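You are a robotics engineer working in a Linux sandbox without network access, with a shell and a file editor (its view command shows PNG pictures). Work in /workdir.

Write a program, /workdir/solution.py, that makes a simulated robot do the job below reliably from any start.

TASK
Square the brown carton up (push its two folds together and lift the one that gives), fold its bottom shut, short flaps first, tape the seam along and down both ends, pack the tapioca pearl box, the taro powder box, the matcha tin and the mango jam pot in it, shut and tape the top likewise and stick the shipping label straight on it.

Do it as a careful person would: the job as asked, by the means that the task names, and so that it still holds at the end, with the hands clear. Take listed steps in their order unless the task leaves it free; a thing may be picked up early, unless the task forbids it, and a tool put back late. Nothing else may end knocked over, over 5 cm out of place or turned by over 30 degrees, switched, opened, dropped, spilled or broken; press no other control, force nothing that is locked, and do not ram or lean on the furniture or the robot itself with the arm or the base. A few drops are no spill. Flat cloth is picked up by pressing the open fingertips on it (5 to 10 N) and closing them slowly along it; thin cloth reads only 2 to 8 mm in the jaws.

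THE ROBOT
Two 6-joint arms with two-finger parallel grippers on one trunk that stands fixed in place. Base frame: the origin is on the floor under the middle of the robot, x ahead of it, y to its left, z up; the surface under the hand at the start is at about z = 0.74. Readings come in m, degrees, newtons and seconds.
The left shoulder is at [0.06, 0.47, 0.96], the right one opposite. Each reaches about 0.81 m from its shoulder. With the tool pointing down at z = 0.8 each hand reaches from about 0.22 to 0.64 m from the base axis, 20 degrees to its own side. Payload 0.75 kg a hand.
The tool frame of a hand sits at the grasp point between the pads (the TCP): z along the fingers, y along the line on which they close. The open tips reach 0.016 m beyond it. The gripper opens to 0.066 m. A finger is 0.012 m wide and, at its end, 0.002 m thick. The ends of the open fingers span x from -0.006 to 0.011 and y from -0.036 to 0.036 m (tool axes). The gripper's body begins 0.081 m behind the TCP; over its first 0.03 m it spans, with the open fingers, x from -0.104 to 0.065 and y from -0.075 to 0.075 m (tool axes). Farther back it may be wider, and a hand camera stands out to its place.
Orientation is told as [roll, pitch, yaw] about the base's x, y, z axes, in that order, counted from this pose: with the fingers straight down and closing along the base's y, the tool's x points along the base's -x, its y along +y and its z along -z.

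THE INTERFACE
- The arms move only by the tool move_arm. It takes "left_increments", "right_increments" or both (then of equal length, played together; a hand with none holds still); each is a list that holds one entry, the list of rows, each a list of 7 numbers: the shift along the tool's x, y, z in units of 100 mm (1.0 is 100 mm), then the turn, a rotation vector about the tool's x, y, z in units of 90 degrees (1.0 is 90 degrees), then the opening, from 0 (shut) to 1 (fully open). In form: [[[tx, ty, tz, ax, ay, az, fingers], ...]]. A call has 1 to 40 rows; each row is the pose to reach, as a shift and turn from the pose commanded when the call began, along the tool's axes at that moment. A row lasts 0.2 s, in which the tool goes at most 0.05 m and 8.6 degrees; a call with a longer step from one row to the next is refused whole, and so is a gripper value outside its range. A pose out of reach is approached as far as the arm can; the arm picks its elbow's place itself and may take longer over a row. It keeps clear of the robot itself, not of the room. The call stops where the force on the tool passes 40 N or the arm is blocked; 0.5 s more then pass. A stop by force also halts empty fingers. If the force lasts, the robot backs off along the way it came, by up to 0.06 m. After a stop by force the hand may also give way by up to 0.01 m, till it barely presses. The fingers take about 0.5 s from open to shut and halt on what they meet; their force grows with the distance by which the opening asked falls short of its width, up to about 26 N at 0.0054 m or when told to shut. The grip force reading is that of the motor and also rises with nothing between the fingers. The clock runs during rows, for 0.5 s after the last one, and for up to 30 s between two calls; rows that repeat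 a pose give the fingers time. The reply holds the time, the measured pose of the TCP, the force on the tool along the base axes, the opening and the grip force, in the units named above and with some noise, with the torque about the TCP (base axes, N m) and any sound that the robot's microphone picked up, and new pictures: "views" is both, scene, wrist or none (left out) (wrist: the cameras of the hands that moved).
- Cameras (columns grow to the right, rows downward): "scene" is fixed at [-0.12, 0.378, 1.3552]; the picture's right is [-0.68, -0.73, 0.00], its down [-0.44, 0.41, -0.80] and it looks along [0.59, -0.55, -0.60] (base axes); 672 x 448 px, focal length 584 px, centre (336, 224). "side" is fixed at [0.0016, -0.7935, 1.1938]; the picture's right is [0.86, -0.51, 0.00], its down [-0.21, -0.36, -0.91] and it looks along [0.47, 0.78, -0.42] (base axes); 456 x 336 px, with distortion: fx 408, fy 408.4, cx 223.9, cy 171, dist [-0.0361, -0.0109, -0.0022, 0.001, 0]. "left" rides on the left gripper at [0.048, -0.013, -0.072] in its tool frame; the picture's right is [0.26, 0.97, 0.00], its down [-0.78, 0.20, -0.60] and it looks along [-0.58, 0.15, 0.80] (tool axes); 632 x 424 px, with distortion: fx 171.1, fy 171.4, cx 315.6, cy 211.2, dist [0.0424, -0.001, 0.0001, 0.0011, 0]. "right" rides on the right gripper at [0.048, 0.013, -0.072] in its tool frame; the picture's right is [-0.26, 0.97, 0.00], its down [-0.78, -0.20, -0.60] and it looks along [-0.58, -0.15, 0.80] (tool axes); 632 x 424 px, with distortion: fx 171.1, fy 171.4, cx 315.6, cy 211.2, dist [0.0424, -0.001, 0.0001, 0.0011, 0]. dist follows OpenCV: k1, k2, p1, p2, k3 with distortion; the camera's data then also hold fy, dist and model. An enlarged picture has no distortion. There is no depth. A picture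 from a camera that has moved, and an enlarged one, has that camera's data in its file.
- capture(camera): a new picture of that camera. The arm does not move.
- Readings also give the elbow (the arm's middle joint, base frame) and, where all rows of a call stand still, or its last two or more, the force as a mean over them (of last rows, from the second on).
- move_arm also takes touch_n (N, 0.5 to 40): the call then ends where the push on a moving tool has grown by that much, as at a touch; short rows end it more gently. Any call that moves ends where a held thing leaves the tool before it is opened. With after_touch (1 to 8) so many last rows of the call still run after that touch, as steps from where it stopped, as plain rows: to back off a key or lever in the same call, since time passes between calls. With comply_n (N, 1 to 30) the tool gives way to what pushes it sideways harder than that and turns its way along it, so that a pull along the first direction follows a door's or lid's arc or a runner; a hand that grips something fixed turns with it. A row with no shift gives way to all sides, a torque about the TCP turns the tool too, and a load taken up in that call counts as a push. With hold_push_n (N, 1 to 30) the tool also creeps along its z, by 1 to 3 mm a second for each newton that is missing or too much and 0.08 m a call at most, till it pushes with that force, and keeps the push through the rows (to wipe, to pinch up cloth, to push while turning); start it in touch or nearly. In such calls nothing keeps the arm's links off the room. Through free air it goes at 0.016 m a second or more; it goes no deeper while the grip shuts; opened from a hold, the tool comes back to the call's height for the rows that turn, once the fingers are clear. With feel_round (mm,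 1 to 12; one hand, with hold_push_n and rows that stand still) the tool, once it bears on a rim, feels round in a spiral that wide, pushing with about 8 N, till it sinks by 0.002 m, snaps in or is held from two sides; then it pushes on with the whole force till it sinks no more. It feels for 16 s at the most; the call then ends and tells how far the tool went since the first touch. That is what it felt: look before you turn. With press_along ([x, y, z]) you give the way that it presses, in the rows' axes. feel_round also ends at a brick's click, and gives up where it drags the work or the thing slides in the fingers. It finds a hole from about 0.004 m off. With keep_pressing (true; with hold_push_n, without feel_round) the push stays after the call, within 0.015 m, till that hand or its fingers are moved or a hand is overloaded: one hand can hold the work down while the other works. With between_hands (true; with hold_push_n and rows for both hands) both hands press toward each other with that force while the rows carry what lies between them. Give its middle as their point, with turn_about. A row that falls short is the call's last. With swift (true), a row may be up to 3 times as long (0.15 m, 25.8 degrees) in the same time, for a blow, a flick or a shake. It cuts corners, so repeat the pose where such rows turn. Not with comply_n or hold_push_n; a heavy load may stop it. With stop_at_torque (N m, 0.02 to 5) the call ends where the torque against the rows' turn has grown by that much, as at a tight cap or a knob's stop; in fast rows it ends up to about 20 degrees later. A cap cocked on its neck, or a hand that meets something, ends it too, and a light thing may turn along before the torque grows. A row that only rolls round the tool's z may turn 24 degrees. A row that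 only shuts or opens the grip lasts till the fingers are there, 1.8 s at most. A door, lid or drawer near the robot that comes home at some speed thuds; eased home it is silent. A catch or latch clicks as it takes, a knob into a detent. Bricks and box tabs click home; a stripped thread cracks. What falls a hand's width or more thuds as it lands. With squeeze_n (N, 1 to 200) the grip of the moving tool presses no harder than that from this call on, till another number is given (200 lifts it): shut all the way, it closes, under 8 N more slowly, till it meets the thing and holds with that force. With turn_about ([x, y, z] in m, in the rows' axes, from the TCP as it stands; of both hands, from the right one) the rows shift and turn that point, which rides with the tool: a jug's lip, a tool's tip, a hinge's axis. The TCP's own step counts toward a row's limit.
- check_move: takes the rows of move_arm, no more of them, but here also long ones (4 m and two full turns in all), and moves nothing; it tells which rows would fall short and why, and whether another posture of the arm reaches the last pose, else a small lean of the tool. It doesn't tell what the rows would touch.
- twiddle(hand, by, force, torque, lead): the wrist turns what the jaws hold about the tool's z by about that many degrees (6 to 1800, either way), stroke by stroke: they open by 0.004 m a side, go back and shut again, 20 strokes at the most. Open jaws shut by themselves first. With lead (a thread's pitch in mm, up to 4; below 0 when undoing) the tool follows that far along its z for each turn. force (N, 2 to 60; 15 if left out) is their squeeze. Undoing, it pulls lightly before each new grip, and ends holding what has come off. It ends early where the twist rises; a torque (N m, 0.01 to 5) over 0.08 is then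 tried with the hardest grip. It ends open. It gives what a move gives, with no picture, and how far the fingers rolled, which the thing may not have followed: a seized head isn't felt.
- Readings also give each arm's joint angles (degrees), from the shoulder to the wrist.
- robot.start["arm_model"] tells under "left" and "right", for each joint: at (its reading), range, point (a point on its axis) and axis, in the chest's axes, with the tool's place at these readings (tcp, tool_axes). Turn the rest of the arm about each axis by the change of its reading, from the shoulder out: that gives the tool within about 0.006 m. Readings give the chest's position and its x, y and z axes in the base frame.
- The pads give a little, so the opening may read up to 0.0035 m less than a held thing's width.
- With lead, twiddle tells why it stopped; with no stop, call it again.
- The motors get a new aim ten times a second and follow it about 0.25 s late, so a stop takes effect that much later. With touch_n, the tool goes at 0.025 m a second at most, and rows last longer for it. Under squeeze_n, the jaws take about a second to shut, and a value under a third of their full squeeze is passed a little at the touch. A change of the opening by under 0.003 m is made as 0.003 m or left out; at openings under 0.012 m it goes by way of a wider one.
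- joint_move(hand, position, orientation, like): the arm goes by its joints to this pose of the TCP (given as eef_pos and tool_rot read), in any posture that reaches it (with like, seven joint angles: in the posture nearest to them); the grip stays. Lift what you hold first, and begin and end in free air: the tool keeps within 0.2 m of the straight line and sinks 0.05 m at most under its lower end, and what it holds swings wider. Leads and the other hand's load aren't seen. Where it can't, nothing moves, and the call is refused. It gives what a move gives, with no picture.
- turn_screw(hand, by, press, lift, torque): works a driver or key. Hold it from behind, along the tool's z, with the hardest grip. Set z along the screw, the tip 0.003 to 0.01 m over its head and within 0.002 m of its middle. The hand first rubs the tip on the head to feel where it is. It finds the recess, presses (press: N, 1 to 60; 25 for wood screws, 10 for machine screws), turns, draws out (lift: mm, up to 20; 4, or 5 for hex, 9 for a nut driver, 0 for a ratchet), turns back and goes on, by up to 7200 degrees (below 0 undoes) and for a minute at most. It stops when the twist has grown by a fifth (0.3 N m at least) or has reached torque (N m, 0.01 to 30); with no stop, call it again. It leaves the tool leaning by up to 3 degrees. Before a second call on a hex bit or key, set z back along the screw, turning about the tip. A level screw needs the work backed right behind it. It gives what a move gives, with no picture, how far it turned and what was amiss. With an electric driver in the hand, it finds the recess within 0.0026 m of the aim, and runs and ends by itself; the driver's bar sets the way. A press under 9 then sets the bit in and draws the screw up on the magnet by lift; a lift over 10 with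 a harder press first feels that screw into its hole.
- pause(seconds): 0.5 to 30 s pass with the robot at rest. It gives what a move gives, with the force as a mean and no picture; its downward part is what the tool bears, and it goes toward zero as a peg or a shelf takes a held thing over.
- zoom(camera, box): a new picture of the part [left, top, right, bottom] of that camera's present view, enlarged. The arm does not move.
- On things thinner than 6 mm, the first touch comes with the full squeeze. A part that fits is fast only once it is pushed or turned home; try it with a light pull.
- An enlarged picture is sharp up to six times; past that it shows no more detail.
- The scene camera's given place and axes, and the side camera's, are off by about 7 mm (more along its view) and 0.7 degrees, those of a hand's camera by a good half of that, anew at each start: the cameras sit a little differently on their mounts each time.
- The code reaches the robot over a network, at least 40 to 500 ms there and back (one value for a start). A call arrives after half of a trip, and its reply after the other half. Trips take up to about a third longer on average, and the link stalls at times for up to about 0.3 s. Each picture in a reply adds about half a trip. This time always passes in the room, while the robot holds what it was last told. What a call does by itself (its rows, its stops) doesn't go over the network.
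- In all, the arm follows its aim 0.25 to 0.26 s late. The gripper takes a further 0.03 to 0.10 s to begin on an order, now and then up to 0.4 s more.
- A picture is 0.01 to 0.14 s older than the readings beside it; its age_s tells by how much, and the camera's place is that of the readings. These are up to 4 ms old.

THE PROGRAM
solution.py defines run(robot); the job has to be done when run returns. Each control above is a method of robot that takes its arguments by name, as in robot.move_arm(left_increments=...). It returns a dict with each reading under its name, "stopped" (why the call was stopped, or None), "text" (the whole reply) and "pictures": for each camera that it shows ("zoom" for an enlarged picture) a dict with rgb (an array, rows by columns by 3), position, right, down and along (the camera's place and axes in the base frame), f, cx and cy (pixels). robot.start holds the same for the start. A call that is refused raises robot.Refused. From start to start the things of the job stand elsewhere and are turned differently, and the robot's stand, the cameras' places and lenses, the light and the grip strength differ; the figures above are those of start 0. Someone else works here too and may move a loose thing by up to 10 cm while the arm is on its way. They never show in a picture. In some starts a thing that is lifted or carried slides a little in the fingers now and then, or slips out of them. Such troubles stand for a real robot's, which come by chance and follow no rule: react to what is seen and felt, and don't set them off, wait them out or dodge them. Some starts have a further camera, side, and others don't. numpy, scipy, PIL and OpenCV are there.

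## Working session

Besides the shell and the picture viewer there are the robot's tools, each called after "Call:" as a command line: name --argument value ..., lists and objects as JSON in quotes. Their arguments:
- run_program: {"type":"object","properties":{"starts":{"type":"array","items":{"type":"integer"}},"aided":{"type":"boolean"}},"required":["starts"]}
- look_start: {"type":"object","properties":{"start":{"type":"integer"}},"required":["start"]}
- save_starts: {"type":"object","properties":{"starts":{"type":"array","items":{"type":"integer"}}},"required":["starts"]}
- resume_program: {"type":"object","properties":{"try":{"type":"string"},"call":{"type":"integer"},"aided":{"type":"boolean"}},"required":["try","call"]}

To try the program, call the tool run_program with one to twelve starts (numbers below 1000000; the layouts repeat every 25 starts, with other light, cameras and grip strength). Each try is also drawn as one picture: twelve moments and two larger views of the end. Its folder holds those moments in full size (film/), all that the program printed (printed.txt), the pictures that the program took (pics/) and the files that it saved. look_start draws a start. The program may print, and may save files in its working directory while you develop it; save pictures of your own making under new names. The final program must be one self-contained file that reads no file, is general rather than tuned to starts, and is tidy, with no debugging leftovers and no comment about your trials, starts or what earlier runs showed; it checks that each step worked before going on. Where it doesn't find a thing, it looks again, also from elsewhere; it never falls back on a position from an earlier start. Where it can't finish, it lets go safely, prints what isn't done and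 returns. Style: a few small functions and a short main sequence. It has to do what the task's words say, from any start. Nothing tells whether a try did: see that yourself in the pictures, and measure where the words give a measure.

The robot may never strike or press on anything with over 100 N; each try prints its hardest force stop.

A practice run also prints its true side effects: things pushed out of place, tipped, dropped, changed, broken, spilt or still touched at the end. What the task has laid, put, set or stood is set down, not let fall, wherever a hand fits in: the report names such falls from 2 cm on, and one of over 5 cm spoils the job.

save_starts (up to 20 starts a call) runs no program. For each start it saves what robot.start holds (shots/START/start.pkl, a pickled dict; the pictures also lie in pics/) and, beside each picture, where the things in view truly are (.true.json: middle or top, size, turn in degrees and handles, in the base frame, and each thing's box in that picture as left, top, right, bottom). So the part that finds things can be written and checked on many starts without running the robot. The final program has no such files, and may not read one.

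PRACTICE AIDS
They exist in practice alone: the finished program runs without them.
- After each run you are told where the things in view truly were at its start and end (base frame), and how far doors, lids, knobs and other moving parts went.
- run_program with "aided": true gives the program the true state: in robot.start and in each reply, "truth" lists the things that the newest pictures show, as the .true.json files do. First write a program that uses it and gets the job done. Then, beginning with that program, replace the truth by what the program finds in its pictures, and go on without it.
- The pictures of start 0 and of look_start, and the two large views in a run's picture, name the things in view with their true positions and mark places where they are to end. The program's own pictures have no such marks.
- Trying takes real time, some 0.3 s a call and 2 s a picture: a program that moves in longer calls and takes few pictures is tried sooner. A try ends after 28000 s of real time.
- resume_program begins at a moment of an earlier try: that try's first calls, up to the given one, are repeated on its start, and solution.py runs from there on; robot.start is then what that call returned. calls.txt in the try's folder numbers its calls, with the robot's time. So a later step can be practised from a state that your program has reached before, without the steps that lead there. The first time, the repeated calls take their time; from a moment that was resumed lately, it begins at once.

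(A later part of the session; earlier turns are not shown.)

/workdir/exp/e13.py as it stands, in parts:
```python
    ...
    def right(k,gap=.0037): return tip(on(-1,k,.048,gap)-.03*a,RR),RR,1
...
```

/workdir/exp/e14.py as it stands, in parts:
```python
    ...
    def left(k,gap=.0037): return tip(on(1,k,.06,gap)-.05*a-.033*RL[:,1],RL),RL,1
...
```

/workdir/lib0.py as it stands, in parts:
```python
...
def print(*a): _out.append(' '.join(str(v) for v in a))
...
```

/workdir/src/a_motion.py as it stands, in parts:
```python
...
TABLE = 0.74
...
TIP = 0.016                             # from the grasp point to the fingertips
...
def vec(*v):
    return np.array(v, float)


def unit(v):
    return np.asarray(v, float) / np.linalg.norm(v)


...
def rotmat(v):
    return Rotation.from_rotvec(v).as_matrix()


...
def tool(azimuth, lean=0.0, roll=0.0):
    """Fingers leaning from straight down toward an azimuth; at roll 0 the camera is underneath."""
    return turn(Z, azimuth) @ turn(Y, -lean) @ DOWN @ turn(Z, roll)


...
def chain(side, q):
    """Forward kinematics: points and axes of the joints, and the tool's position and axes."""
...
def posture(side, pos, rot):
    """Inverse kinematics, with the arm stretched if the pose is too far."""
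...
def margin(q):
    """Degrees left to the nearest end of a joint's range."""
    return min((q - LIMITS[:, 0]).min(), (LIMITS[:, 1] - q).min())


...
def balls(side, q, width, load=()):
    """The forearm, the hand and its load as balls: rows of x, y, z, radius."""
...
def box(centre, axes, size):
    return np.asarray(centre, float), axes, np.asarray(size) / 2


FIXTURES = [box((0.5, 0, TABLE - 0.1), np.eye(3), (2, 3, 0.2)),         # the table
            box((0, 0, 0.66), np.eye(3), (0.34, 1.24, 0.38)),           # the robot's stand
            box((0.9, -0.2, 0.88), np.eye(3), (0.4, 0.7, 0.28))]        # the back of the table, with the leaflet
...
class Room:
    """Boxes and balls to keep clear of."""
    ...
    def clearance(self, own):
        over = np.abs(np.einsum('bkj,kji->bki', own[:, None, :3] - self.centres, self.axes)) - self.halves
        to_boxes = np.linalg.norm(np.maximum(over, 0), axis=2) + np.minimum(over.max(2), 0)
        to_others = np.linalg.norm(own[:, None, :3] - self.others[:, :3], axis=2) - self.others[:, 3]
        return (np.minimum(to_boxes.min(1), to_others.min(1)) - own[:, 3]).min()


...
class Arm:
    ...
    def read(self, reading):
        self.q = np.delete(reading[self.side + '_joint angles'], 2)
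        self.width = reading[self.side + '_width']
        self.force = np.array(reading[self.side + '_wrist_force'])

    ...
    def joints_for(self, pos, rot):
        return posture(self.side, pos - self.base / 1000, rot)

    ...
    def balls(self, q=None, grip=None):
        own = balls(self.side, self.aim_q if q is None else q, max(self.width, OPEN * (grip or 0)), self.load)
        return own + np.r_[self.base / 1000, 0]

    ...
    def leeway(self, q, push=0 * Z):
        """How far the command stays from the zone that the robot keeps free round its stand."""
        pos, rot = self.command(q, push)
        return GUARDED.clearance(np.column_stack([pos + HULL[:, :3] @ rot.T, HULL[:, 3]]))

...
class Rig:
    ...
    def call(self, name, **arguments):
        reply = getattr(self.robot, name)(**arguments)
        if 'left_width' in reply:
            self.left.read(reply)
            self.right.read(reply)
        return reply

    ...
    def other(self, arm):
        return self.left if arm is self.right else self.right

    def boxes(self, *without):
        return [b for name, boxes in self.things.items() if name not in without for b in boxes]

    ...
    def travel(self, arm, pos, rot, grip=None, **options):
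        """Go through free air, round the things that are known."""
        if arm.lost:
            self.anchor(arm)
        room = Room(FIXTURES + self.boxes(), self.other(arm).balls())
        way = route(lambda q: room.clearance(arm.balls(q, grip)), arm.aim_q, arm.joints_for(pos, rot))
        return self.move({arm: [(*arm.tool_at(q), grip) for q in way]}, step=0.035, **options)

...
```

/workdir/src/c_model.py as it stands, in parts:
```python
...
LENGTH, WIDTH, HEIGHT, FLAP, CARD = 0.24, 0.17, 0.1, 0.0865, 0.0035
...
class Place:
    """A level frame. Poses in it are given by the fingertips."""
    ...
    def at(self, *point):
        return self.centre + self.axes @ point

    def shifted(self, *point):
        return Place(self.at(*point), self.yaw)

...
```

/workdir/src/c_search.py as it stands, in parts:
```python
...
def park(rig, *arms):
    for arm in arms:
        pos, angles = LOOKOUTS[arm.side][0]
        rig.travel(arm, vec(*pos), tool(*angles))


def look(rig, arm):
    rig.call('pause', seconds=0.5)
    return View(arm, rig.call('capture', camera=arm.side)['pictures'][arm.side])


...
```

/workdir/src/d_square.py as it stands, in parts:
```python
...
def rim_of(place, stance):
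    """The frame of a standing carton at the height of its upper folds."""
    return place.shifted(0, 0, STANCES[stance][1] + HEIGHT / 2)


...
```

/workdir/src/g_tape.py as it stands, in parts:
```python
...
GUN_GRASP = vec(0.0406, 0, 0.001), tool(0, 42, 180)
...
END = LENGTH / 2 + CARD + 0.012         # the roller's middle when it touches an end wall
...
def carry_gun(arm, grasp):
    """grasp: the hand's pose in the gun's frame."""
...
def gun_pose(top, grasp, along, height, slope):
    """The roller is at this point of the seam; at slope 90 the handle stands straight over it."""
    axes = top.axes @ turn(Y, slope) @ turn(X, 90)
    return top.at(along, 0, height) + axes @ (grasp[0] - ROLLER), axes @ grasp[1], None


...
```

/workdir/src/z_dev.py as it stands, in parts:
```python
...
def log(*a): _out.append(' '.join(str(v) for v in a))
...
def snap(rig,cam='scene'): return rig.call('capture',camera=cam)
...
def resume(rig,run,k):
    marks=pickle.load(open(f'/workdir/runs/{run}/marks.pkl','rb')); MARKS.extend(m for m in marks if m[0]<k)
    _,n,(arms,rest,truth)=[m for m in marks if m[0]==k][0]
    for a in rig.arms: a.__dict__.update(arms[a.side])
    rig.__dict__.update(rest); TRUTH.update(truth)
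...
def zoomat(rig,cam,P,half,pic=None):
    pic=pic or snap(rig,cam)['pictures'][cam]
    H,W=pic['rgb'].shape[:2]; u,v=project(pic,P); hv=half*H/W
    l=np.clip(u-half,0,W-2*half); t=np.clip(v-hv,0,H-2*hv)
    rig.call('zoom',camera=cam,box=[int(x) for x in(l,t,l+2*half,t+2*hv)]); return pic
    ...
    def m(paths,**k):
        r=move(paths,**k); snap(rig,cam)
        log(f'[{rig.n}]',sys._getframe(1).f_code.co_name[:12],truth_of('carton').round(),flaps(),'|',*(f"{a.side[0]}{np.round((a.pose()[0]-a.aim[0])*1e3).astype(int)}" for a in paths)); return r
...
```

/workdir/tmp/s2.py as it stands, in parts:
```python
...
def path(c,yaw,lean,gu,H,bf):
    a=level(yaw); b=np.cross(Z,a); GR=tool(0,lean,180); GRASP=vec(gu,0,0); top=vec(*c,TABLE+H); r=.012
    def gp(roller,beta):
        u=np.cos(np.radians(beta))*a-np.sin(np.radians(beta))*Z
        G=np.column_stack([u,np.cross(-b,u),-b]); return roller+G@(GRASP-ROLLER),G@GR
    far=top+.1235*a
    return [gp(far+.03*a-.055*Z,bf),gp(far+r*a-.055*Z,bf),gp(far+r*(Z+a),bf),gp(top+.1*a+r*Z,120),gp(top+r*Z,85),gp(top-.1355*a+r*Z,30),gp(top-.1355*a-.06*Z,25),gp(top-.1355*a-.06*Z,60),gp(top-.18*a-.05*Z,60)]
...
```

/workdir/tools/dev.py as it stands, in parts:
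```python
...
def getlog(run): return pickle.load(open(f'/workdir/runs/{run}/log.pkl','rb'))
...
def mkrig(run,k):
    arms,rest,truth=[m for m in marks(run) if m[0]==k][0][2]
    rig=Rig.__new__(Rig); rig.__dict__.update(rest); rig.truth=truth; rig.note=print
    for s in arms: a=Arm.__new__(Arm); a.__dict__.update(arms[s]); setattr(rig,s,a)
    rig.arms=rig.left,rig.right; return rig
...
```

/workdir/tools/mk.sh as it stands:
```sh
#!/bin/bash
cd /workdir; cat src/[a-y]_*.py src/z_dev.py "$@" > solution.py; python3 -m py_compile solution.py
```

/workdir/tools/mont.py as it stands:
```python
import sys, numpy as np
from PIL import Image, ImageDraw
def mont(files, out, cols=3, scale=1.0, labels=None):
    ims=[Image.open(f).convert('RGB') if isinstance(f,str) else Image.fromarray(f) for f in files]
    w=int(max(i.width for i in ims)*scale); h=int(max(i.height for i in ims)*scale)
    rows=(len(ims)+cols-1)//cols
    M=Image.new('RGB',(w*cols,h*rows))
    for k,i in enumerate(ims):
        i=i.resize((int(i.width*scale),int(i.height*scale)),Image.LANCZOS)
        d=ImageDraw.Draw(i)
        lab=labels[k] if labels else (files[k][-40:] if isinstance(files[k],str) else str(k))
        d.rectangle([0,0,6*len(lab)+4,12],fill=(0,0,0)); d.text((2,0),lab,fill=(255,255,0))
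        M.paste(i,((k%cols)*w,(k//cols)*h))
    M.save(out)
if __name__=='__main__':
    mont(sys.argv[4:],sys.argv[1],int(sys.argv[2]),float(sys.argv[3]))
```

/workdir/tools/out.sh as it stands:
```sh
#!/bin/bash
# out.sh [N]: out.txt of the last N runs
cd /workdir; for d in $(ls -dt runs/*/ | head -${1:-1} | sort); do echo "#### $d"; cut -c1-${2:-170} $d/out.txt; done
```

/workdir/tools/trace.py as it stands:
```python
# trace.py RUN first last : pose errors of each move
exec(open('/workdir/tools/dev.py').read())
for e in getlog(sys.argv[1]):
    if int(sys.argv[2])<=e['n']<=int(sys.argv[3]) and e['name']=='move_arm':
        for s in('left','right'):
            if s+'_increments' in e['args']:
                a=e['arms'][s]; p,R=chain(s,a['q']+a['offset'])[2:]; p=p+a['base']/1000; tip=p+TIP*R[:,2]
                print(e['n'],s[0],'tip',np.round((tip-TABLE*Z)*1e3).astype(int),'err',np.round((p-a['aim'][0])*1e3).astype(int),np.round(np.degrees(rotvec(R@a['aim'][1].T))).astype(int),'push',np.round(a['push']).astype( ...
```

```bash
cd /workdir && python3 - <<'E'
exec(open('/workdir/tools/dev.py').read())
for run in('098_start17','096_start17','098_start4'):
  for e in getlog(run):
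    if e['n'] in ((235,236) if '17' in run else (249,250)):
        a=e['arms']['right']; print(run,e['n'],'q',a['q'],'aimq',a['aim_q'].round(1),'off',a['offset'].round(1),'cmdq',posture('right',*a['sent']).round(1)); 
        if e['n']==236: print(np.array(e['args']['right_increments'][0]).round(3)); print(e['reply']['text'][:500])
E
```

```text
098_start17 235 q [  0.9  62.   15.8  52.6 107.4 -23.9] aimq [ -0.3  62.5  14.6  57.9 108.  -26.7] off [-1.4  0.3 -0.6  4.6  0.6 -2.8] cmdq [  0.9  61.2  14.3  54.2 107.7 -23.1]
098_start17 236 q [  0.9  61.6  29.4  50.9 103.2 -29.9] aimq [  0.4  52.6  33.7  55.8 102.3 -34.3] off [-1.4  0.3 -0.6  4.6  0.6 -2.8] cmdq [  2.9  49.8  34.5  51.9 102.  -29.8]
[[-0.015  0.165  0.046  0.     0.009 -0.002  0.   ]
 [ 0.007  0.195  0.069 -0.     0.011 -0.003  0.   ]
 [ 0.027  0.224  0.092 -0.001  0.013 -0.004  0.   ]
 [ 0.046  0.254  0.115 -0.002  0.014 -0.005  0.   ]]
clock: 604.6
left_eef_pos: [0.2828, -0.1014, 0.9453]
left_tool_rot: [-0.8, -38.9, -76.4]
left_wrist_force: [0.1, -0.7, 4.9]
left_ft_torque: [0.05, 0.06, -0.02]
left_width: 0.0659
left_grasp_force: 0.4
left_joint angles: [66.4, 30.4, 0.0, 76.7, 12.3, 35.3, -18.0]
left_elbow: [0.1411, 0.284, 1.1889]
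right_eef_pos: [0.6021, -0.3105, 0.9237]
right_tool_rot: [51.0, -14.4, 29.7]
right_wrist_force: [-7.9, -0.4, -4.4]
right_ft_torque: [-0.02, -0.25, -0.07]
right_width: 0.0218
right_grasp_force: 23.1
rig
096_start17 235 q [  0.3  49.2  41.1  50.5  99.3 -34.3] aimq [ -1.   50.   39.2  55.7 100.4 -36.5] off [-1.4  0.3 -0.6  4.6  0.6 -2.9] cmdq [  0.2  48.8  38.9  52.  100.2 -32.9]
096_start17 236 q [  0.8  45.9  47.8  50.4  97.1 -35.9] aimq [ -0.3  45.8  47.   55.3  97.8 -39. ] off [-1.4  0.3 -0.6  4.6  0.6 -2.9] cmdq [  2.3  43.1  47.8  51.6  97.5 -34.5]
[[-0.014  0.178  0.05  -0.004  0.005 -0.001  0.   ]
 [ 0.003  0.204  0.073 -0.004  0.006 -0.002  0.   ]
 [ 0.022  0.232  0.096 -0.004  0.008 -0.003  0.   ]
 [ 0.04   0.26   0.119 -0.004  0.009 -0.003  0.   ]]
clock: 611.1
left_eef_pos: [0.2761, -0.1017, 0.944]
left_tool_rot: [-1.0, -38.6, -77.2]
left_wrist_force: [-1.2, 0.6, 22.2]
left_ft_torque: [0.01, -0.71, 0.16]
left_width: 0.0659
left_grasp_force: 0.3
left_joint angles: [66.9, 30.2, 0.0, 77.1, 12.8, 35.4, -18.7]
left_elbow: [0.1389, 0.2839, 1.1889]
right_eef_pos: [0.5812, -0.3098, 0.982]
right_tool_rot: [48.6, -19.6, 29.3]
right_wrist_force: [15.2, -2.1, -3.1]
right_ft_torque: [-0.23, -0.44, 0.07]
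right_width: 0.0218
right_grasp_force: 22.8
righ
098_start4 249 q [ -2.7  49.3  41.1  54.7 101.8 -40.8] aimq [ -2.6  48.9  41.3  55.9 100.5 -37. ] off [-0.  -0.2 -0.2  0.5 -0.9  3.6] cmdq [ -2.7  48.1  40.6  56.3 101.8 -39.9]
098_start4 250 q [ -2.1  45.8  48.6  54.7  98.8 -43. ] aimq [ -1.8  44.9  48.6  55.5  98.  -39.3] off [-0.  -0.2 -0.2  0.5 -0.9  3.6] cmdq [ -0.7  42.6  48.9  55.9  99.3 -41.3]
```

```bash
cd /workdir && cat > tmp/tw.py <<'E'
exec(open('/workdir/tools/dev.py').read())
rigs={r:mkrig(r,2) for r in('096_start0','096_start5','096_start8','096_start14','096_start17','098_start1','098_start2','098_start4','090_start18','090_start20')}
for r,g in rigs.items(): print(r,'R base',g.right.base.round(1),g.right.offset.round(1),'L',g.left.base.round(1),g.left.offset.round(1))
def grasp(s): return GUN_GRASP[0]+vec(-.004*s/12,0,0),rotmat(np.radians(vec(0,-s,0)))@GUN_GRASP[1]
far=[((END+.025,.05,100),0*X),((END+.025,-.03,120),0*X),((END+.012,-.044,135),0*X),((END-.002,-.043,135),-4*X),((END-.002,-.002,135),Z-4*X)]
near=[((-.06,.012,65),-5*Z),((-.105,.012,45),-5*Z),((-.125,.012,35),-5*Z),((-.142,.008,30),-Z),((-.142,-.006,30),0*X),((.008-END,-.037,30),5*X-Z),((-END-.025,-.037,40),0*X),((-END-.04,.05,45),0*X),((-END-.025,.12,58),0*X)]
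for stance in('on its flaps','upright'):
  print(stance,'elbow at far wall (min over arms) sag12/sag0 | near: margin, leeway sag12/sag0')
  for x,y,yaw in((.342,-.162,-36),(.342,-.162,-32),(.335,-.162,-32),(.325,-.162,-32),(.325,-.162,-36),(.335,-.175,-32),(.335,-.175,-36),(.335,-.15,-32),(.315,-.162,-36),(.335,-.162,-40),(.335,-.162,-28)):
    top=rim_of(Place((x,y,TABLE),yaw),stance).shifted(0,0,CARD); out=[]
    for s in(12,0):
        G=grasp(s); e=[];m=[];lw=[];fm=[]
        for g in rigs.values():
            a=g.right; carry_gun(a,G)
            Q=[a.joints_for(*gun_pose(top,G,*p)[:2]) for p,f in far]; e.append(min(q[2]-a.offset[2] for q in Q)); fm.append(max(q[1] for q in Q))
            Q=[a.joints_for(*gun_pose(top,G,*p)[:2]) for p,f in near]; m.append(min(margin(q-a.offset) for q in Q)); lw.append(min(a.leeway(q,top.axes@f) for q,(p,f) in zip(Q,near)))
        gun=min(Room([box((0,0,.6),np.eye(3),(.3,1.3,.42))]).clearance(a.balls(q)[-5:]) for q in Q)
        out+=[f'| elb {min(e):.0f}..{max(e):.0f} sh {max(fm):.0f} near m {min(m):.0f} lw {min(lw)*1e3:.0f} gun {gun*1e3:.0f}']
    print(' ',x,y,yaw,*out)
E
python3 tmp/tw.py; grep -h -A1 -E "== (6|7|12|13) " runs/09[68]_start*/out.txt | grep carton | awk '{print $3,$4,$5}' | paste - - - - - - 
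```

```text
096_start0 R base [ 1.2 -0.9  1.4] [-0.8 -0.   0.   3.5  1.2  1.5] L [-1.2  0.8  0.3] [ 0.1 -0.1 -0.1 -1.   1.9  0.2]
096_start5 R base [-2.3  0.1 -1.2] [ 1.1  0.1 -0.1 -4.3  1.4 -0.6] L [ 2.2 -0.1  0.2] [-0.4 -0.2  0.   1.9  1.3  0.6]
096_start8 R base [-0.9 -3.1  0.7] [-0.7  0.2 -0.2  3.   0.6 -0.4] L [1.  3.1 4.1] [-1.4  0.1  0.2  4.2  0.7 -0.3]
096_start14 R base [-0.5  1.4 -1.6] [ 0.8  0.5 -0.6 -2.5  0.2  0.9] L [ 0.4 -1.4 -0.3] [ 0.5  0.  -0.  -1.6 -0.2 -0.1]
096_start17 R base [ 3.1 -1.5 -0.7] [-1.4  0.3 -0.6  4.6  0.6 -2.9] L [-3.5  1.5  0. ] [ 0.8  0.2 -0.  -2.8 -2.1  2.2]
098_start1 R base [ 2.1 -0.8 -1.3] [-0.8  0.1 -0.   1.4  1.6  1.1] L [-2.   0.8  0.9] [ 0.6  0.   0.3 -0.7 -1.3 -0.2]
098_start2 R base [ 3.   1.5 -5.1] [-0.3 -0.3 -0.3  0.7 -0.1 -3.1] L [-3.  -1.5 -2.3] [ 1.6  0.4 -0.5 -5.2 -2.7  2.2]
098_start4 R base [-0.4 -0.  -2.4] [-0.  -0.2 -0.2  0.5 -0.9  3.6] L [ 0.4  0.  -1. ] [-0.2 -0.3 -0.1  0.6  0.3 -1.5]
090_start18 R base [ 0.5 -0.4  0.3] [ 0.4  0.1  0.1 -2.5  0.8 -1.8] L [-0.5  0.4  0.6] [ 0.7  0.1 -0.2 -1.4 -0.3 -1.6]
090_start20 R base [ 0.8 -0.5 -2. ] [ 0.1  0.1 -0.3 -1.5  2.8  0.2] L [-0.8  0.5  1.9] [ 0.6  0.2  0.2 -0.3 -1.2 -1.8]
on its flaps elbow at far wall (min over arms) sag12/sag0 | near: margin, leeway sag12/sag0
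  0.342 -0.162 -36 | elb 46..50 sh 45 near m 25 lw 147 gun 248 | elb 67..69 sh 37 near m 40 lw 142 gun 232
  0.342 -0.162 -32 | elb 29..35 sh 55 near m 28 lw 145 gun 248 | elb 57..60 sh 43 near m 42 lw 141 gun 232
  0.335 -0.162 -32 | elb 36..40 sh 51 near m 27 lw 145 gun 248 | elb 60..63 sh 41 near m 41 lw 141 gun 232
  0.325 -0.162 -32 | elb 43..47 sh 47 near m 26 lw 145 gun 248 | elb 64..67 sh 38 near m 40 lw 140 gun 232
  0.325 -0.162 -36 | elb 55..58 sh 41 near m 23 lw 147 gun 248 | elb 73..75 sh 33 near m 38 lw 142 gun 232
  0.335 -0.175 -32 | elb 35..40 sh 51 near m 28 lw 144 gun 248 | elb 60..63 sh 41 near m 41 lw 140 gun 232
  0.335 -0.175 -36 | elb 50..53 sh 44 near m 25 lw 146 gun 248 | elb 69..71 sh 36 near m 39 lw 141 gun 232
  0.335 -0.15 -32 | elb 36..40 sh 51 near m 27 lw 146 gun 248 | elb 60..63 sh 41 near m 42 lw 141 gun 232
  0.315 -0.162 -36 | elb 60..63 sh 38 near m 22 lw 147 gun 248 | elb 76..79 sh 32 near m 37 lw 142 gun 232
  0.335 -0.162 -40 | elb 61..64 sh 37 near m 17 lw 148 gun 248 | elb 77..80 sh 31 near m 36 lw 143 gun 232
  0.335 -0.162 -28 | elb 11..12 sh 64 near m 31 lw 144 gun 248 | elb 49..53 sh 47 near m 40 lw 139 gun 232
upright elbow at far wall (min over arms) sag12/sag0 | near: margin, leeway sag12/sag0
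  0.342 -0.162 -36 | elb 56..59 sh 49 near m 34 lw 63 gun 165 | elb 72..75 sh 43 near m 35 lw 58 gun 149
  0.342 -0.162 -32 | elb 43..48 sh 56 near m 37 lw 62 gun 165 | elb 63..66 sh 48 near m 31 lw 57 gun 149
  0.335 -0.162 -32 | elb 48..52 sh 53 near m 36 lw 62 gun 165 | elb 66..69 sh 46 near m 32 lw 57 gun 149
  0.325 -0.162 -32 | elb 54..57 sh 51 near m 35 lw 62 gun 165 | elb 70..73 sh 44 near m 34 lw 57 gun 149
  0.325 -0.162 -36 | elb 64..67 sh 45 near m 32 lw 63 gun 165 | elb 78..81 sh 40 near m 38 lw 58 gun 149
  0.335 -0.175 -32 | elb 48..51 sh 54 near m 36 lw 61 gun 165 | elb 66..69 sh 47 near m 32 lw 56 gun 149
  0.335 -0.175 -36 | elb 59..62 sh 48 near m 34 lw 62 gun 165 | elb 74..77 sh 42 near m 36 lw 57 gun 149
  0.335 -0.15 -32 | elb 48..52 sh 53 near m 36 lw 63 gun 165 | elb 66..69 sh 46 near m 33 lw 58 gun 149
  0.315 -0.162 -36 | elb 68..71 sh 43 near m 31 lw 63 gun 165 | elb 82..84 sh 38 near m 39 lw 58 gun 149
  0.335 -0.162 -40 | elb 69..72 sh 42 near m 30 lw 64 gun 165 | elb 83..85 sh 38 near m 36 lw 59 gun 149
  0.335 -0.162 -28 | elb 31..37 sh 62 near m 39 lw 61 gun 165 | elb 56..59 sh 52 near m 28 lw 56 gun 149
348 -162 -35	348 -160 -34	340 -166 -37	345 -159 -35	347 -161 -35	343 -165 -36
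343 -167 -36	341 -161 -36	342 -158 -33	343 -156 -36	347 -157 -34	340 -167 -36
341 -167 -35	343 -166 -36	344 -166 -33	350 -160 -35	352 -159 -33	341 -167 -37
341 -167 -35	340 -166 -37	342 -167 -36	340 -165 -37	339 -168 -35	344 -161 -36
351 -158 -31	346 -164 -36	347 -166 -34	340 -167 -37	340 -169 -35	340 -160 -36
343 -159 -35	338 -165 -37	338 -168 -35	343 -166 -35	345 -167 -33	
```

```bash
cd /workdir && python3 - <<'E'
exec(open('/workdir/tools/dev.py').read())
import os
for run in sorted(os.path.basename(d) for d in glob.glob('runs/09[68]_*')):
    L=getlog(run)
    for i,e in enumerate(L):
        a=e['arms']['right']
        if e['name']=='move_arm' and 'right_increments' in e['args'] and abs(np.linalg.norm(a['push'][:2])-3)<.01 and a['push'][2]==0 and a['aim'][0][2]<.8 and not a['load']:
            out=[]
            for f in L[i-1:i+2]:
                a=f['arms']['right']; p,R=chain('right',a['q']+a['offset'])[2:]; p=p+a['base']/1000; tip=p+TIP*R[:,2]; low=min((tip+s*a['width']/2*R[:,1] for s in(1,-1)),key=lambda t:t[2])
                out.append(f"z{(low[2]-TABLE)*1e3:5.1f} e{np.round((p-a['aim'][0])*1e3).astype(int)} F{np.round(a['force']).astype(int)} w{a['width']*1e3:.1f}")
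            print(run,e['n'],' | '.join(out))
E
```

```text
096_start0 89 z  2.3 e[-2 -1 -2] F[-6  2 17] w64.1 | z  2.1 e[ 0 -6 -1] F[-4 -8 10] w65.3 | z 17.3 e[-1 -1  0] F[ 2 -3 -5] w66.1
096_start14 89 z  0.8 e[-2 -1 -3] F[-2  1  1] w65.8 | z -0.1 e[-2 -1 -3] F[ 1 -4 -4] w66.0 | z 17.6 e[ 0 -1  1] F[ 1 -2 -4] w66.0
096_start17 89 z  0.7 e[-2  1 -3] F[-2  1  2] w65.9 | z  0.3 e[-2 -4 -3] F[-4 -7  8] w65.9 | z 17.2 e[0 0 0] F[ 1 -4 -5] w65.9
096_start5 156 z  2.5 e[ 0 -1 -1] F[-1  1  2] w65.7 | z  2.0 e[-2  2 -1] F[ 0 -2 -2] w65.9 | z 18.7 e[0 0 2] F[ 2 -3 -4] w65.9
096_start8 105 z  1.9 e[ 0 -1 -1] F[-2  0  2] w65.8 | z  1.9 e[ 1 -1 -1] F[ 0 -4  0] w66.0 | z 19.0 e[ 1 -1  2] F[ 2 -4 -4] w66.0
098_start0 94 z  2.0 e[-3  0 -2] F[-8 -1 15] w64.4 | z  2.3 e[ -5 -15  -1] F[3 2 2] w65.0 | z  2.4 e[0 0 0] F[1 1 3] w65.0
098_start0 180 z  2.4 e[ 0  0 -1] F[-2  1  3] w65.8 | z  2.1 e[-1 -3 -1] F[-1 -7  5] w65.8 | z 18.8 e[ 0 -1  2] F[ 1 -4 -5] w66.1
098_start1 90 z  0.9 e[-2 -1 -3] F[-2  2  2] w65.5 | z -0.1 e[-3 -3 -3] F[ 1 -5  1] w65.9 | z 18.3 e[-1 -2  1] F[ 2 -3 -4] w65.9
098_start17 90 z  1.4 e[-1  0 -2] F[-2  1  2] w65.9 | z  0.2 e[-3 -3 -3] F[ -3 -10   7] w65.9 | z 17.1 e[ 0 -1  0] F[ 2 -4 -5] w65.9
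098_start2 90 z  1.5 e[-1  0 -2] F[-1  1  2] w65.7 | z -0.3 e[-1 -4 -3] F[ 1 -7 -2] w66.1 | z 18.6 e[ 1 -2  2] F[ 2 -3 -4] w66.1
098_start4 106 z  1.1 e[-3  1 -2] F[-2  1  2] w66.0 | z  0.2 e[-2 -2 -3] F[-1 -7  6] w65.8 | z 18.8 e[-1 -1  2] F[ 2 -3 -4] w66.0
098_start8 105 z  1.5 e[-1 -1 -2] F[-4  1  8] w65.3 | z  1.8 e[ 0 -2 -1] F[-1 -5  6] w65.5 | z 17.6 e[ 0 -2  1] F[ 2 -2 -4] w66.0
```

```bash
cd /workdir && python3 tools/trace.py 098_start0 795 832 | cut -c1-120; grep -E "^\[(3[89]|4[0-9])[0-9]\]" runs/098_start0/out.txt | cut -c1-120
```

```text
797 r tip [ 421 -649   17] err [-1 -1 -1] [0 0 0] push [0 0 0] F [-2  2  3] w 53.1
798 r tip [ 421 -648   17] err [ 0 -1 -1] [0 0 0] push [0 0 0] F [-2  3  3] w 21.7
799 r tip [ 420 -648  137] err [-1  0 -1] [0 0 1] push [0 0 0] F [ 2 -1 -6] w 21.7
802 r tip [ 527 -286  326] err [-1  0 -2] [0 0 0] push [0 0 0] F [-6  0 -6] w 21.7
803 r tip [ 588 -329  167] err [-1 -1 -1] [-1  0  0] push [0 0 0] F [-8  0 -4] w 21.7
804 r tip [ 574 -319  164] err [-3  0 -6] [0 1 0] push [-2  2  0] F [11 -2 -6] w 21.7
805 r tip [ 571 -314  164] err [-5  5 -6] [0 2 0] push [-3  2  0] F [ 8 -2 -7] w 21.7
806 r tip [ 571 -313  167] err [-5  6 -5] [0 2 0] push [-4  3  0] F [ 8 -1 -6] w 21.7
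807 r tip [ 568 -308  167] err [-8 12 -5] [0 3 1] push [-5  3  0] F [ 8 -1 -7] w 21.7
808 r tip [ 567 -307  168] err [-9 13 -6] [0 3 1] push [-6  4  0] F [ 9 -1 -7] w 21.7
809 r tip [ 564 -302  169] err [-12  17  -5] [0 4 1] push [-7  5  0] F [ 4 -2 -6] w 21.7
810 r tip [ 561 -291  207] err [-15  28  -4] [0 6 2] push [-7  5  1] F [ 2  0 -7] w 21.7
811 r tip [ 532 -288  259] err [-5  4 -5] [0 2 0] push [-2  1  1] F [ 9  0 -4] w 21.7
812 r tip [ 531 -290  250] err [-4  1 -8] [-1 -1  2] push [-2  1 -6] F [ 6  1 -4] w 21.7
813 r tip [ 361 -172  293] err [-4  1 -7] [0 1 0] push [-1  1 -6] F [ 5  4 -2] w 21.7
814 l tip [420 320 332] err [ 0  0 -2] [0 0 0] push [0 0 0] F [-4  2 -1] w 66.1
815 l tip [ 384 -115  124] err [ 8  0 16] [-2  1  1] push [0 0 0] F [ 0  6 10] w 65.8
816 l tip [ 407 -101  110] err [30 14  3] [0 1 4] push [  0   0 -18] F [ 4  4 16] w 65.5
817 r tip [136 -15 245] err [ 0  0 -3] [ 1  1 -1] push [ 0  0 -5] F [ 2 -5  0] w 21.7
818 r tip [113  -1 231] err [ 0 -2 -1] [0 0 0] push [ 0  0 -1] F [ 1 -4 -2] w 21.7
819 r tip [122  -4 225] err [-1  1  7] [-2 -1  2] push [0 0 0] F [-3  6  0] w 21.7
820 r tip [127  -8 224] err [2 0 7] [-2 -1  1] push [ 4 -3  0] F [-6  7 -2] w 21.7
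821 r tip [130  -8 192] err [5 0 5] [-5 -2  2] push [ 4 -3 -1] F [-4  4  3] w 22.6
822 r tip [129  -3 216] err [13 -2  6] [-4 -2  1] push [0 0 0] F [ 4 -1  0] w 24.4
823 r tip [155 -27 395] err [-1  2 -1] [0 0 0] push [0 0 0] F [ 0  0 -7] w 21.7
824 l tip [ 370 -118  164] err [-5 -3 -3] [0 0 0] push [0 0 0] F [ 0  0 -3] w 66.1
825 r tip [ 465 -429  216] err [ 22 144  89] [-32 -10  62] push [0 0 0] F [ 0  0 -1] w 21.7
826 r tip [ 444 -577  125] err [-1 -1 -3] [0 0 0] push [0 0 0] F [ 1 -1 -2] w 21.7
827 r tip [ 446 -579   70] err [ 0 -3 22] [ 0 -1  0] push [0 0 0] F [1 0 0] w 0.0
828 l tip [ 372 -120  184] err [ 1 -2 13] [-1 -1  0] push [0 0 0] F [ 2 -1 -3] w 66.1
829 l tip [378 -87 234] err [ 1  0 13] [-1 -1  0] push [0 0 0] F [ 5 -6 -1] w 66.1
830 l tip [377 -86 235] err [ 0  0 12] [-1 -1  0] push [0 0 0] F [ 2 -3 -2] w 66.1
831 r tip [ 446 -579   71] err [0 0 0] [0 0 0] push [0 0 0] F [0 0 1] w 13.0
832 r tip [ 425 -584  131] err [ 1 -1  4] [ 0 -1  0] push [0 0 0] F [ 3 -1 -2] w 13.0
[381] carton 394 -172 -13 91 sh 0.98 e -4 5 -89  
[394] carton 347 -200 -27 93 sh 0.98 e -6 4 -1  
[400] carton 348 -200 -27 93 sh 0.97 e -6 4 -1  
[404] tapioc 342 188 176 sh 1.00 e -6 3 0  
[416] tapioc 396 1 0 sh 1.00 e -6 2 0  
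[420] tapioc 396 1 0 sh 1.00 e -6 2 0  
[423] RETRY the tapioca pearl box is not in the fingers
[463] carton 348 -200 -27 92 sh 0.98 e -6 4 -1  
[467] tapioc 460 -33 1 sh 1.00 e -6 3 0  
[471] STOP stopped in row 4 (right hand): the held thing left the tool; the commanded pose is now the measured one < att
[471] RETRY an arm was stopped
```

```bash
cd /workdir && cat > exp/lf.py <<'E'
def main(rig):
    for box_ in ([300,20,520,166],):
        pass
    p=snap(rig,'scene')['pictures']['scene']
    for P in (vec(.62,-.05,.86),vec(.66,-.25,.86)):
        zoomat(rig,'scene',P,85,p)
E
ls runs | head -5; python3 tools/mont.py tmp/m1.png 2 1 runs/098_start2/film/11_*.png runs/098_start4/film/11_*.png; python3 -c "
from PIL import Image; print(Image.open('runs/098_start2/film.png').size)"
```

```text
003_start5
004_start0
004_start7
004_start8
005_start9
(1280, 1000)
```

View /workdir/runs/098_start4/film.png

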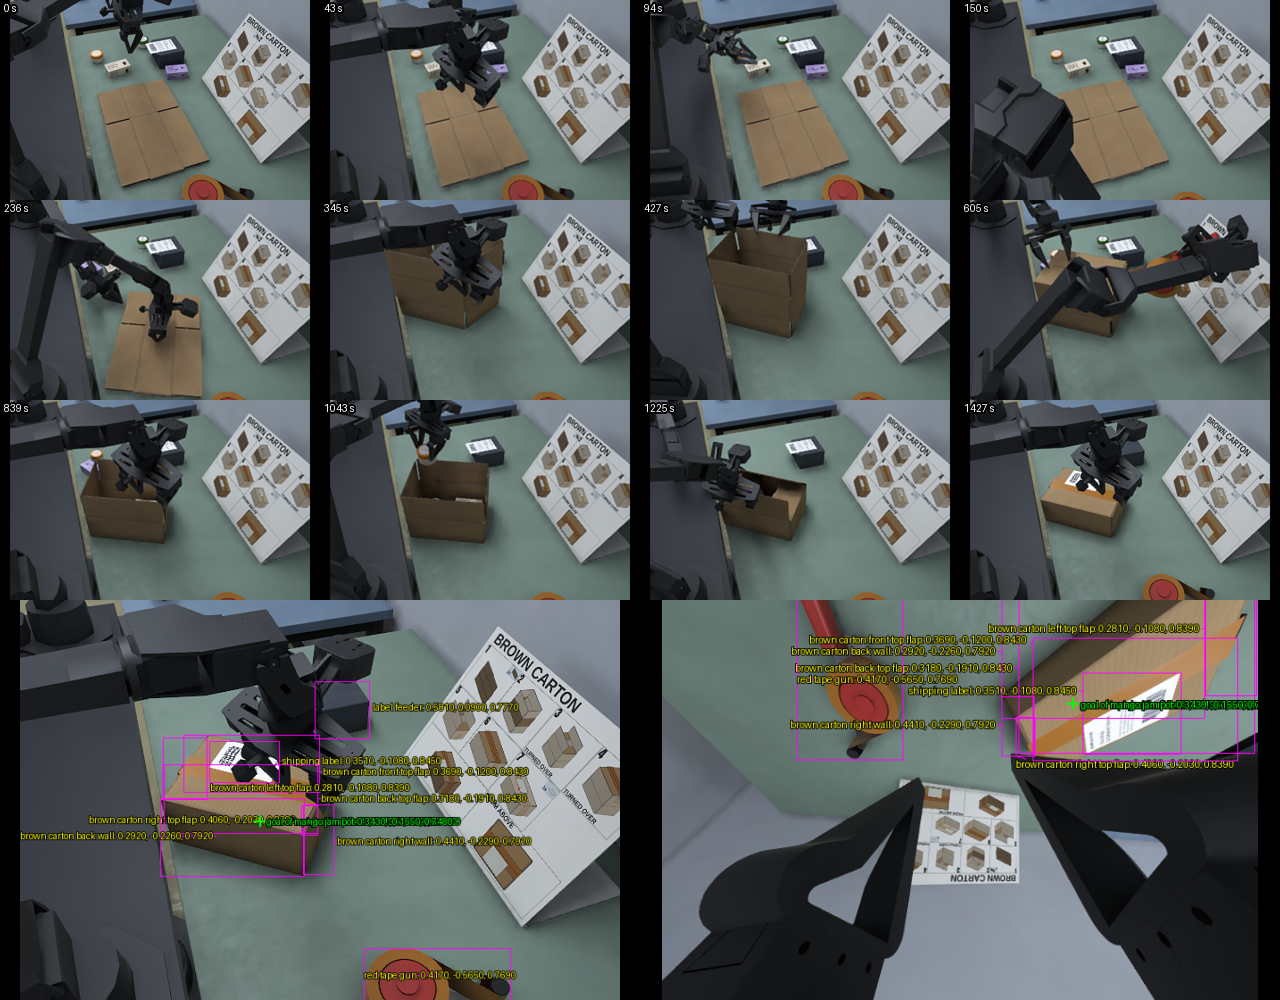

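```bash
cd /workdir && cat > exp/insp.py <<'E'
def inspect(rig):
    c=rig.places['carton']
    rig.travel(rig.left,vec(.3,.3,1.0),tool(60,35,180))
    def aim(arm,eye,target):
        best=None
        for az,le,ro in product(range(-180,180,15),range(0,100,10),range(-180,180,30)):
            rot=tool(az,le,ro); cam=rot@vec(-.58,.15*(1 if arm.side=='left' else -1),.8); pos=eye-rot@vec(.048,0,-.072)
            d=unit(target-eye); ang=np.degrees(np.arccos(cam@d)); loc=rot.T@d
            if ang<25 and loc[0]<-.55:
                q=arm.joints_for(pos,rot); m=min(margin(q),30)-ang/3
                if (best is None or m>best[0]) and Room(FIXTURES+rig.boxes(),rig.other(arm).balls()).clearance(arm.balls(q))>.015: best=m,pos,rot
        if not best or best[0]<-3: return log('no view',eye)
        rig.travel(arm,*best[1:]); v=look(rig,arm); zoomat(rig,arm.side,target,HALF,v.cam)
    HALF=100
    aim(rig.right,c.at(.25,-.03,.17),c.at(.12,0,.06))
    aim(rig.right,c.at(-.22,-.04,.2),c.at(-.12,0,.06))
    HALF=140
    aim(rig.right,c.at(0,0,.3),c.at(0,0,.1))
    park(rig,rig.right)
def main(rig):
    resume(rig,RUN,15)
    p=snap(rig,'scene')['pictures']['scene']
    if RUN=='098_start4':
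        rig.call('zoom',camera='scene',box=[420,130,600,250]); rig.call('zoom',camera='scene',box=[440,220,620,340])
    inspect(rig)
E
echo "RUN='098_start4'" > exp/_r.py; tools/mk.sh exp/_r.py exp/insp.py
```

```text
(no output)
```

Call:
resume_program --try "098_start4" --call 608 --aided true

```text
start 4: the program ran to its end; ended at 1427 s after 0 calls; force stops 0; side effects: none; picture: runs/099_start4/film.png
truly, at the start (base frame, m): brown carton middle [0.39, -0.155, 0.742], turned -90.0 degrees; tapioca pearl box middle [0.361, 0.068, 0.76], turned 8.0 degrees; brown carton inside top [0.345, -0.155, 0.828], turned -90.0 degrees; taro powder box middle [0.583, -0.025, 0.758], turned -10.0 degrees; matcha tin middle [0.513, 0.22, 0.76], turned -114.0 degrees; mango jam pot middle [0.294, 0.175, 0.76], turned 174.0 degrees; shipping label middle [0.555, 0.09, 0.815], turned -90.0 degrees; label feeder middle [0.581, 0.09, 0.777], turned -90.0 degrees; brown carton left wall middle [0.39, -0.12, 0.749], turned to 2.0 degrees (shut 90.0, open 0.0); brown carton back wall middle [0.39, -0.325, 0.752], turned to 178.0 degrees (shut 90.0, open 0.0); brown carton front bottom flap middle [0.296, -0.155, 0.742], turned to 0.0 degrees (shut 90.0, open 0.0); brown carton left bottom flap middle [0.3, -0.12, 0.749], turned to 0.0 degrees (shut 90.0, open 0.0); brown carton back bottom flap middle [0.296, -0.325, 0.752], turned to 0.0 degrees (shut 90.0, open 0.0); brown carton left top flap middle [0.48, -0.12, 0.749], turned to 0.0 degrees (shut 90.0, open 0.0); brown carton front top flap middle [0.484, -0.155, 0.742], turned to 0.0 degrees (shut 90.0, open 0.0); brown carton right wall middle [0.39, -0.36, 0.745], turned to 2.0 degrees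 (shut 90.0, open 0.0)
truly, at the end (base frame, m): brown carton middle [0.395, -0.086, 0.792], turned -37.0 degrees; tapioca pearl box middle [0.412, -0.157, 0.767], turned -38.0 degrees; brown carton inside top [0.343, -0.155, 0.748], turned -37.0 degrees; taro powder box middle [0.365, -0.223, 0.765], turned -37.0 degrees; matcha tin middle [0.325, -0.084, 0.768], turned -18.0 degrees; mango jam pot middle [0.274, -0.15, 0.768], turned -93.0 degrees; shipping label middle [0.351, -0.108, 0.845], turned -128.0 degrees; brown carton right top flap middle [0.406, -0.203, 0.839], turned to 90.0 degrees (shut 90.0, open 0.0); brown carton back top flap middle [0.318, -0.191, 0.843], turned to 90.0 degrees (shut 90.0, open 0.0); red tape gun middle [0.417, -0.565, 0.769], turned 10.0 degrees; brown carton back wall middle [0.292, -0.226, 0.792], turned to 90.9 degrees (shut 90.0, open 0.0); brown carton right wall middle [0.441, -0.229, 0.792], turned to 89.1 degrees (shut 90.0, open 0.0); brown carton front top flap middle [0.369, -0.12, 0.843], turned to 90.3 degrees (shut 90.0, open 0.0); label feeder middle [0.581, 0.09, 0.777], turned -90.0 degrees; brown carton left top flap middle [0.281, -0.108, 0.839], turned to 90.0 degrees (shut 90.0, open 0.0); brown carton back bottom flap middle [0.318, -0.191, 0.742], turned to 90.0 degrees (shut 90.0, open 0.0)
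truly, parts that move: brown carton left wall turns from 90 (shut) to 0 (open) degrees: 2 at the start, 2 to 135 on the way, 89.1 at the end; brown carton back wall turns from 90 (shut) to 0 (open) degrees: 178 at the start, 45 to 178 on the way, 90.9 at the end; brown carton front bottom flap turns from 90 (shut) to 0 (open) degrees: 0 at the start, -4.2 to 90.3 on the way, 90 at the end; brown carton left bottom flap turns from 90 (shut) to 0 (open) degrees: 0 at the start, -1.2 to 140 on the way, 89.7 at the end; brown carton back bottom flap turns from 90 (shut) to 0 (open) degrees: 0 at the start, -4.6 to 90.3 on the way, 90 at the end; brown carton left top flap turns from 90 (shut) to 0 (open) degrees: 0 at the start, -0.8 to 125.4 on the way, 90 at the end; brown carton front top flap turns from 90 (shut) to 0 (open) degrees: 0 at the start, -2.8 to 90.3 on the way, 90.3 at the end; brown carton right wall turns from 90 (shut) to 0 (open) degrees: 2 at the start, 2 to 135 on the way, 89.1 at the end
```

```bash
cd /workdir && tools/out.sh; tail -5 runs/099_start4/printed.txt
```

```text
#### runs/099_start4/
FAIL IndexError('list index out of range') 
```

```bash
cd /workdir && sed -i 's/resume(rig,RUN,15)/resume(rig,RUN,100)/' exp/insp.py && tools/mk.sh exp/_r.py exp/insp.py
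```

```text
(no output)
```

Call:
resume_program --try "098_start4" --call 608 --aided true

```text
start 4: the program ran to its end; ended at 1461 s after 17 calls; force stops 0; side effects: none; picture: runs/100_start4/film.png
truly, at the start (base frame, m): brown carton middle [0.39, -0.155, 0.742], turned -90.0 degrees; tapioca pearl box middle [0.361, 0.068, 0.76], turned 8.0 degrees; brown carton inside top [0.345, -0.155, 0.828], turned -90.0 degrees; taro powder box middle [0.583, -0.025, 0.758], turned -10.0 degrees; matcha tin middle [0.513, 0.22, 0.76], turned -114.0 degrees; mango jam pot middle [0.294, 0.175, 0.76], turned 174.0 degrees; shipping label middle [0.555, 0.09, 0.815], turned -90.0 degrees; label feeder middle [0.581, 0.09, 0.777], turned -90.0 degrees; brown carton left wall middle [0.39, -0.12, 0.749], turned to 2.0 degrees (shut 90.0, open 0.0); brown carton back wall middle [0.39, -0.325, 0.752], turned to 178.0 degrees (shut 90.0, open 0.0); brown carton front bottom flap middle [0.296, -0.155, 0.742], turned to 0.0 degrees (shut 90.0, open 0.0); brown carton left bottom flap middle [0.3, -0.12, 0.749], turned to 0.0 degrees (shut 90.0, open 0.0); brown carton back bottom flap middle [0.296, -0.325, 0.752], turned to 0.0 degrees (shut 90.0, open 0.0); brown carton left top flap middle [0.48, -0.12, 0.749], turned to 0.0 degrees (shut 90.0, open 0.0); brown carton front top flap middle [0.484, -0.155, 0.742], turned to 0.0 degrees (shut 90.0, open 0.0); brown carton right wall middle [0.39, -0.36, 0.745], turned to 2.0 degrees (shut 90.0, open 0.0)
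truly, at the end (base frame, m): brown carton middle [0.395, -0.086, 0.792], turned -37.0 degrees; shipping label middle [0.351, -0.108, 0.845], turned -128.0 degrees; brown carton right top flap middle [0.406, -0.203, 0.839], turned to 90.0 degrees (shut 90.0, open 0.0); brown carton back top flap middle [0.318, -0.191, 0.843], turned to 90.0 degrees (shut 90.0, open 0.0); red tape gun middle [0.417, -0.565, 0.769], turned 10.0 degrees; brown carton back wall middle [0.292, -0.226, 0.792], turned to 90.9 degrees (shut 90.0, open 0.0); brown carton right wall middle [0.441, -0.229, 0.792], turned to 89.1 degrees (shut 90.0, open 0.0); brown carton front top flap middle [0.369, -0.12, 0.843], turned to 90.3 degrees (shut 90.0, open 0.0); brown carton left top flap middle [0.281, -0.108, 0.839], turned to 90.0 degrees (shut 90.0, open 0.0); label feeder middle [0.581, 0.09, 0.777], turned -90.0 degrees; brown carton front bottom flap middle [0.369, -0.12, 0.742], turned to 90.0 degrees (shut 90.0, open 0.0); brown carton left wall middle [0.246, -0.083, 0.792], turned to 89.1 degrees (shut 90.0, open 0.0)
truly, parts that move: brown carton left wall turns from 90 (shut) to 0 (open) degrees: 2 at the start, 2 to 89.1 on the way, 89.1 at the end; brown carton back wall turns from 90 (shut) to 0 (open) degrees: 178 at the start, 90.9 to 178 on the way, 90.9 at the end; brown carton front bottom flap turns from 90 (shut) to 0 (open) degrees: 0 at the start, 0 to 90 on the way, 90 at the end; brown carton left bottom flap turns from 90 (shut) to 0 (open) degrees: 0 at the start, 0 to 0 on the way, 0 at the end; brown carton back bottom flap turns from 90 (shut) to 0 (open) degrees: 0 at the start, 0 to 0 on the way, 0 at the end; brown carton left top flap turns from 90 (shut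) to 0 (open) degrees: 0 at the start, 0 to 90 on the way, 90 at the end; brown carton front top flap turns from 90 (shut) to 0 (open) degrees: 0 at the start, 0 to 90.3 on the way, 90.3 at the end; brown carton right wall turns from 90 (shut) to 0 (open) degrees: 2 at the start, 2 to 89.1 on the way, 89.1 at the end
```

```bash
cd /workdir && tools/out.sh; d=$(ls -dt runs/*/ | head -1); ls $d/pics | grep zoom.png; python3 tools/mont.py tmp/m1.png 2 1 $(ls $d/pics/*zoom.png)
```

```text
#### runs/100_start4/

667_zoom.png
668_zoom.png
673_zoom.png
677_zoom.png
681_zoom.png
```

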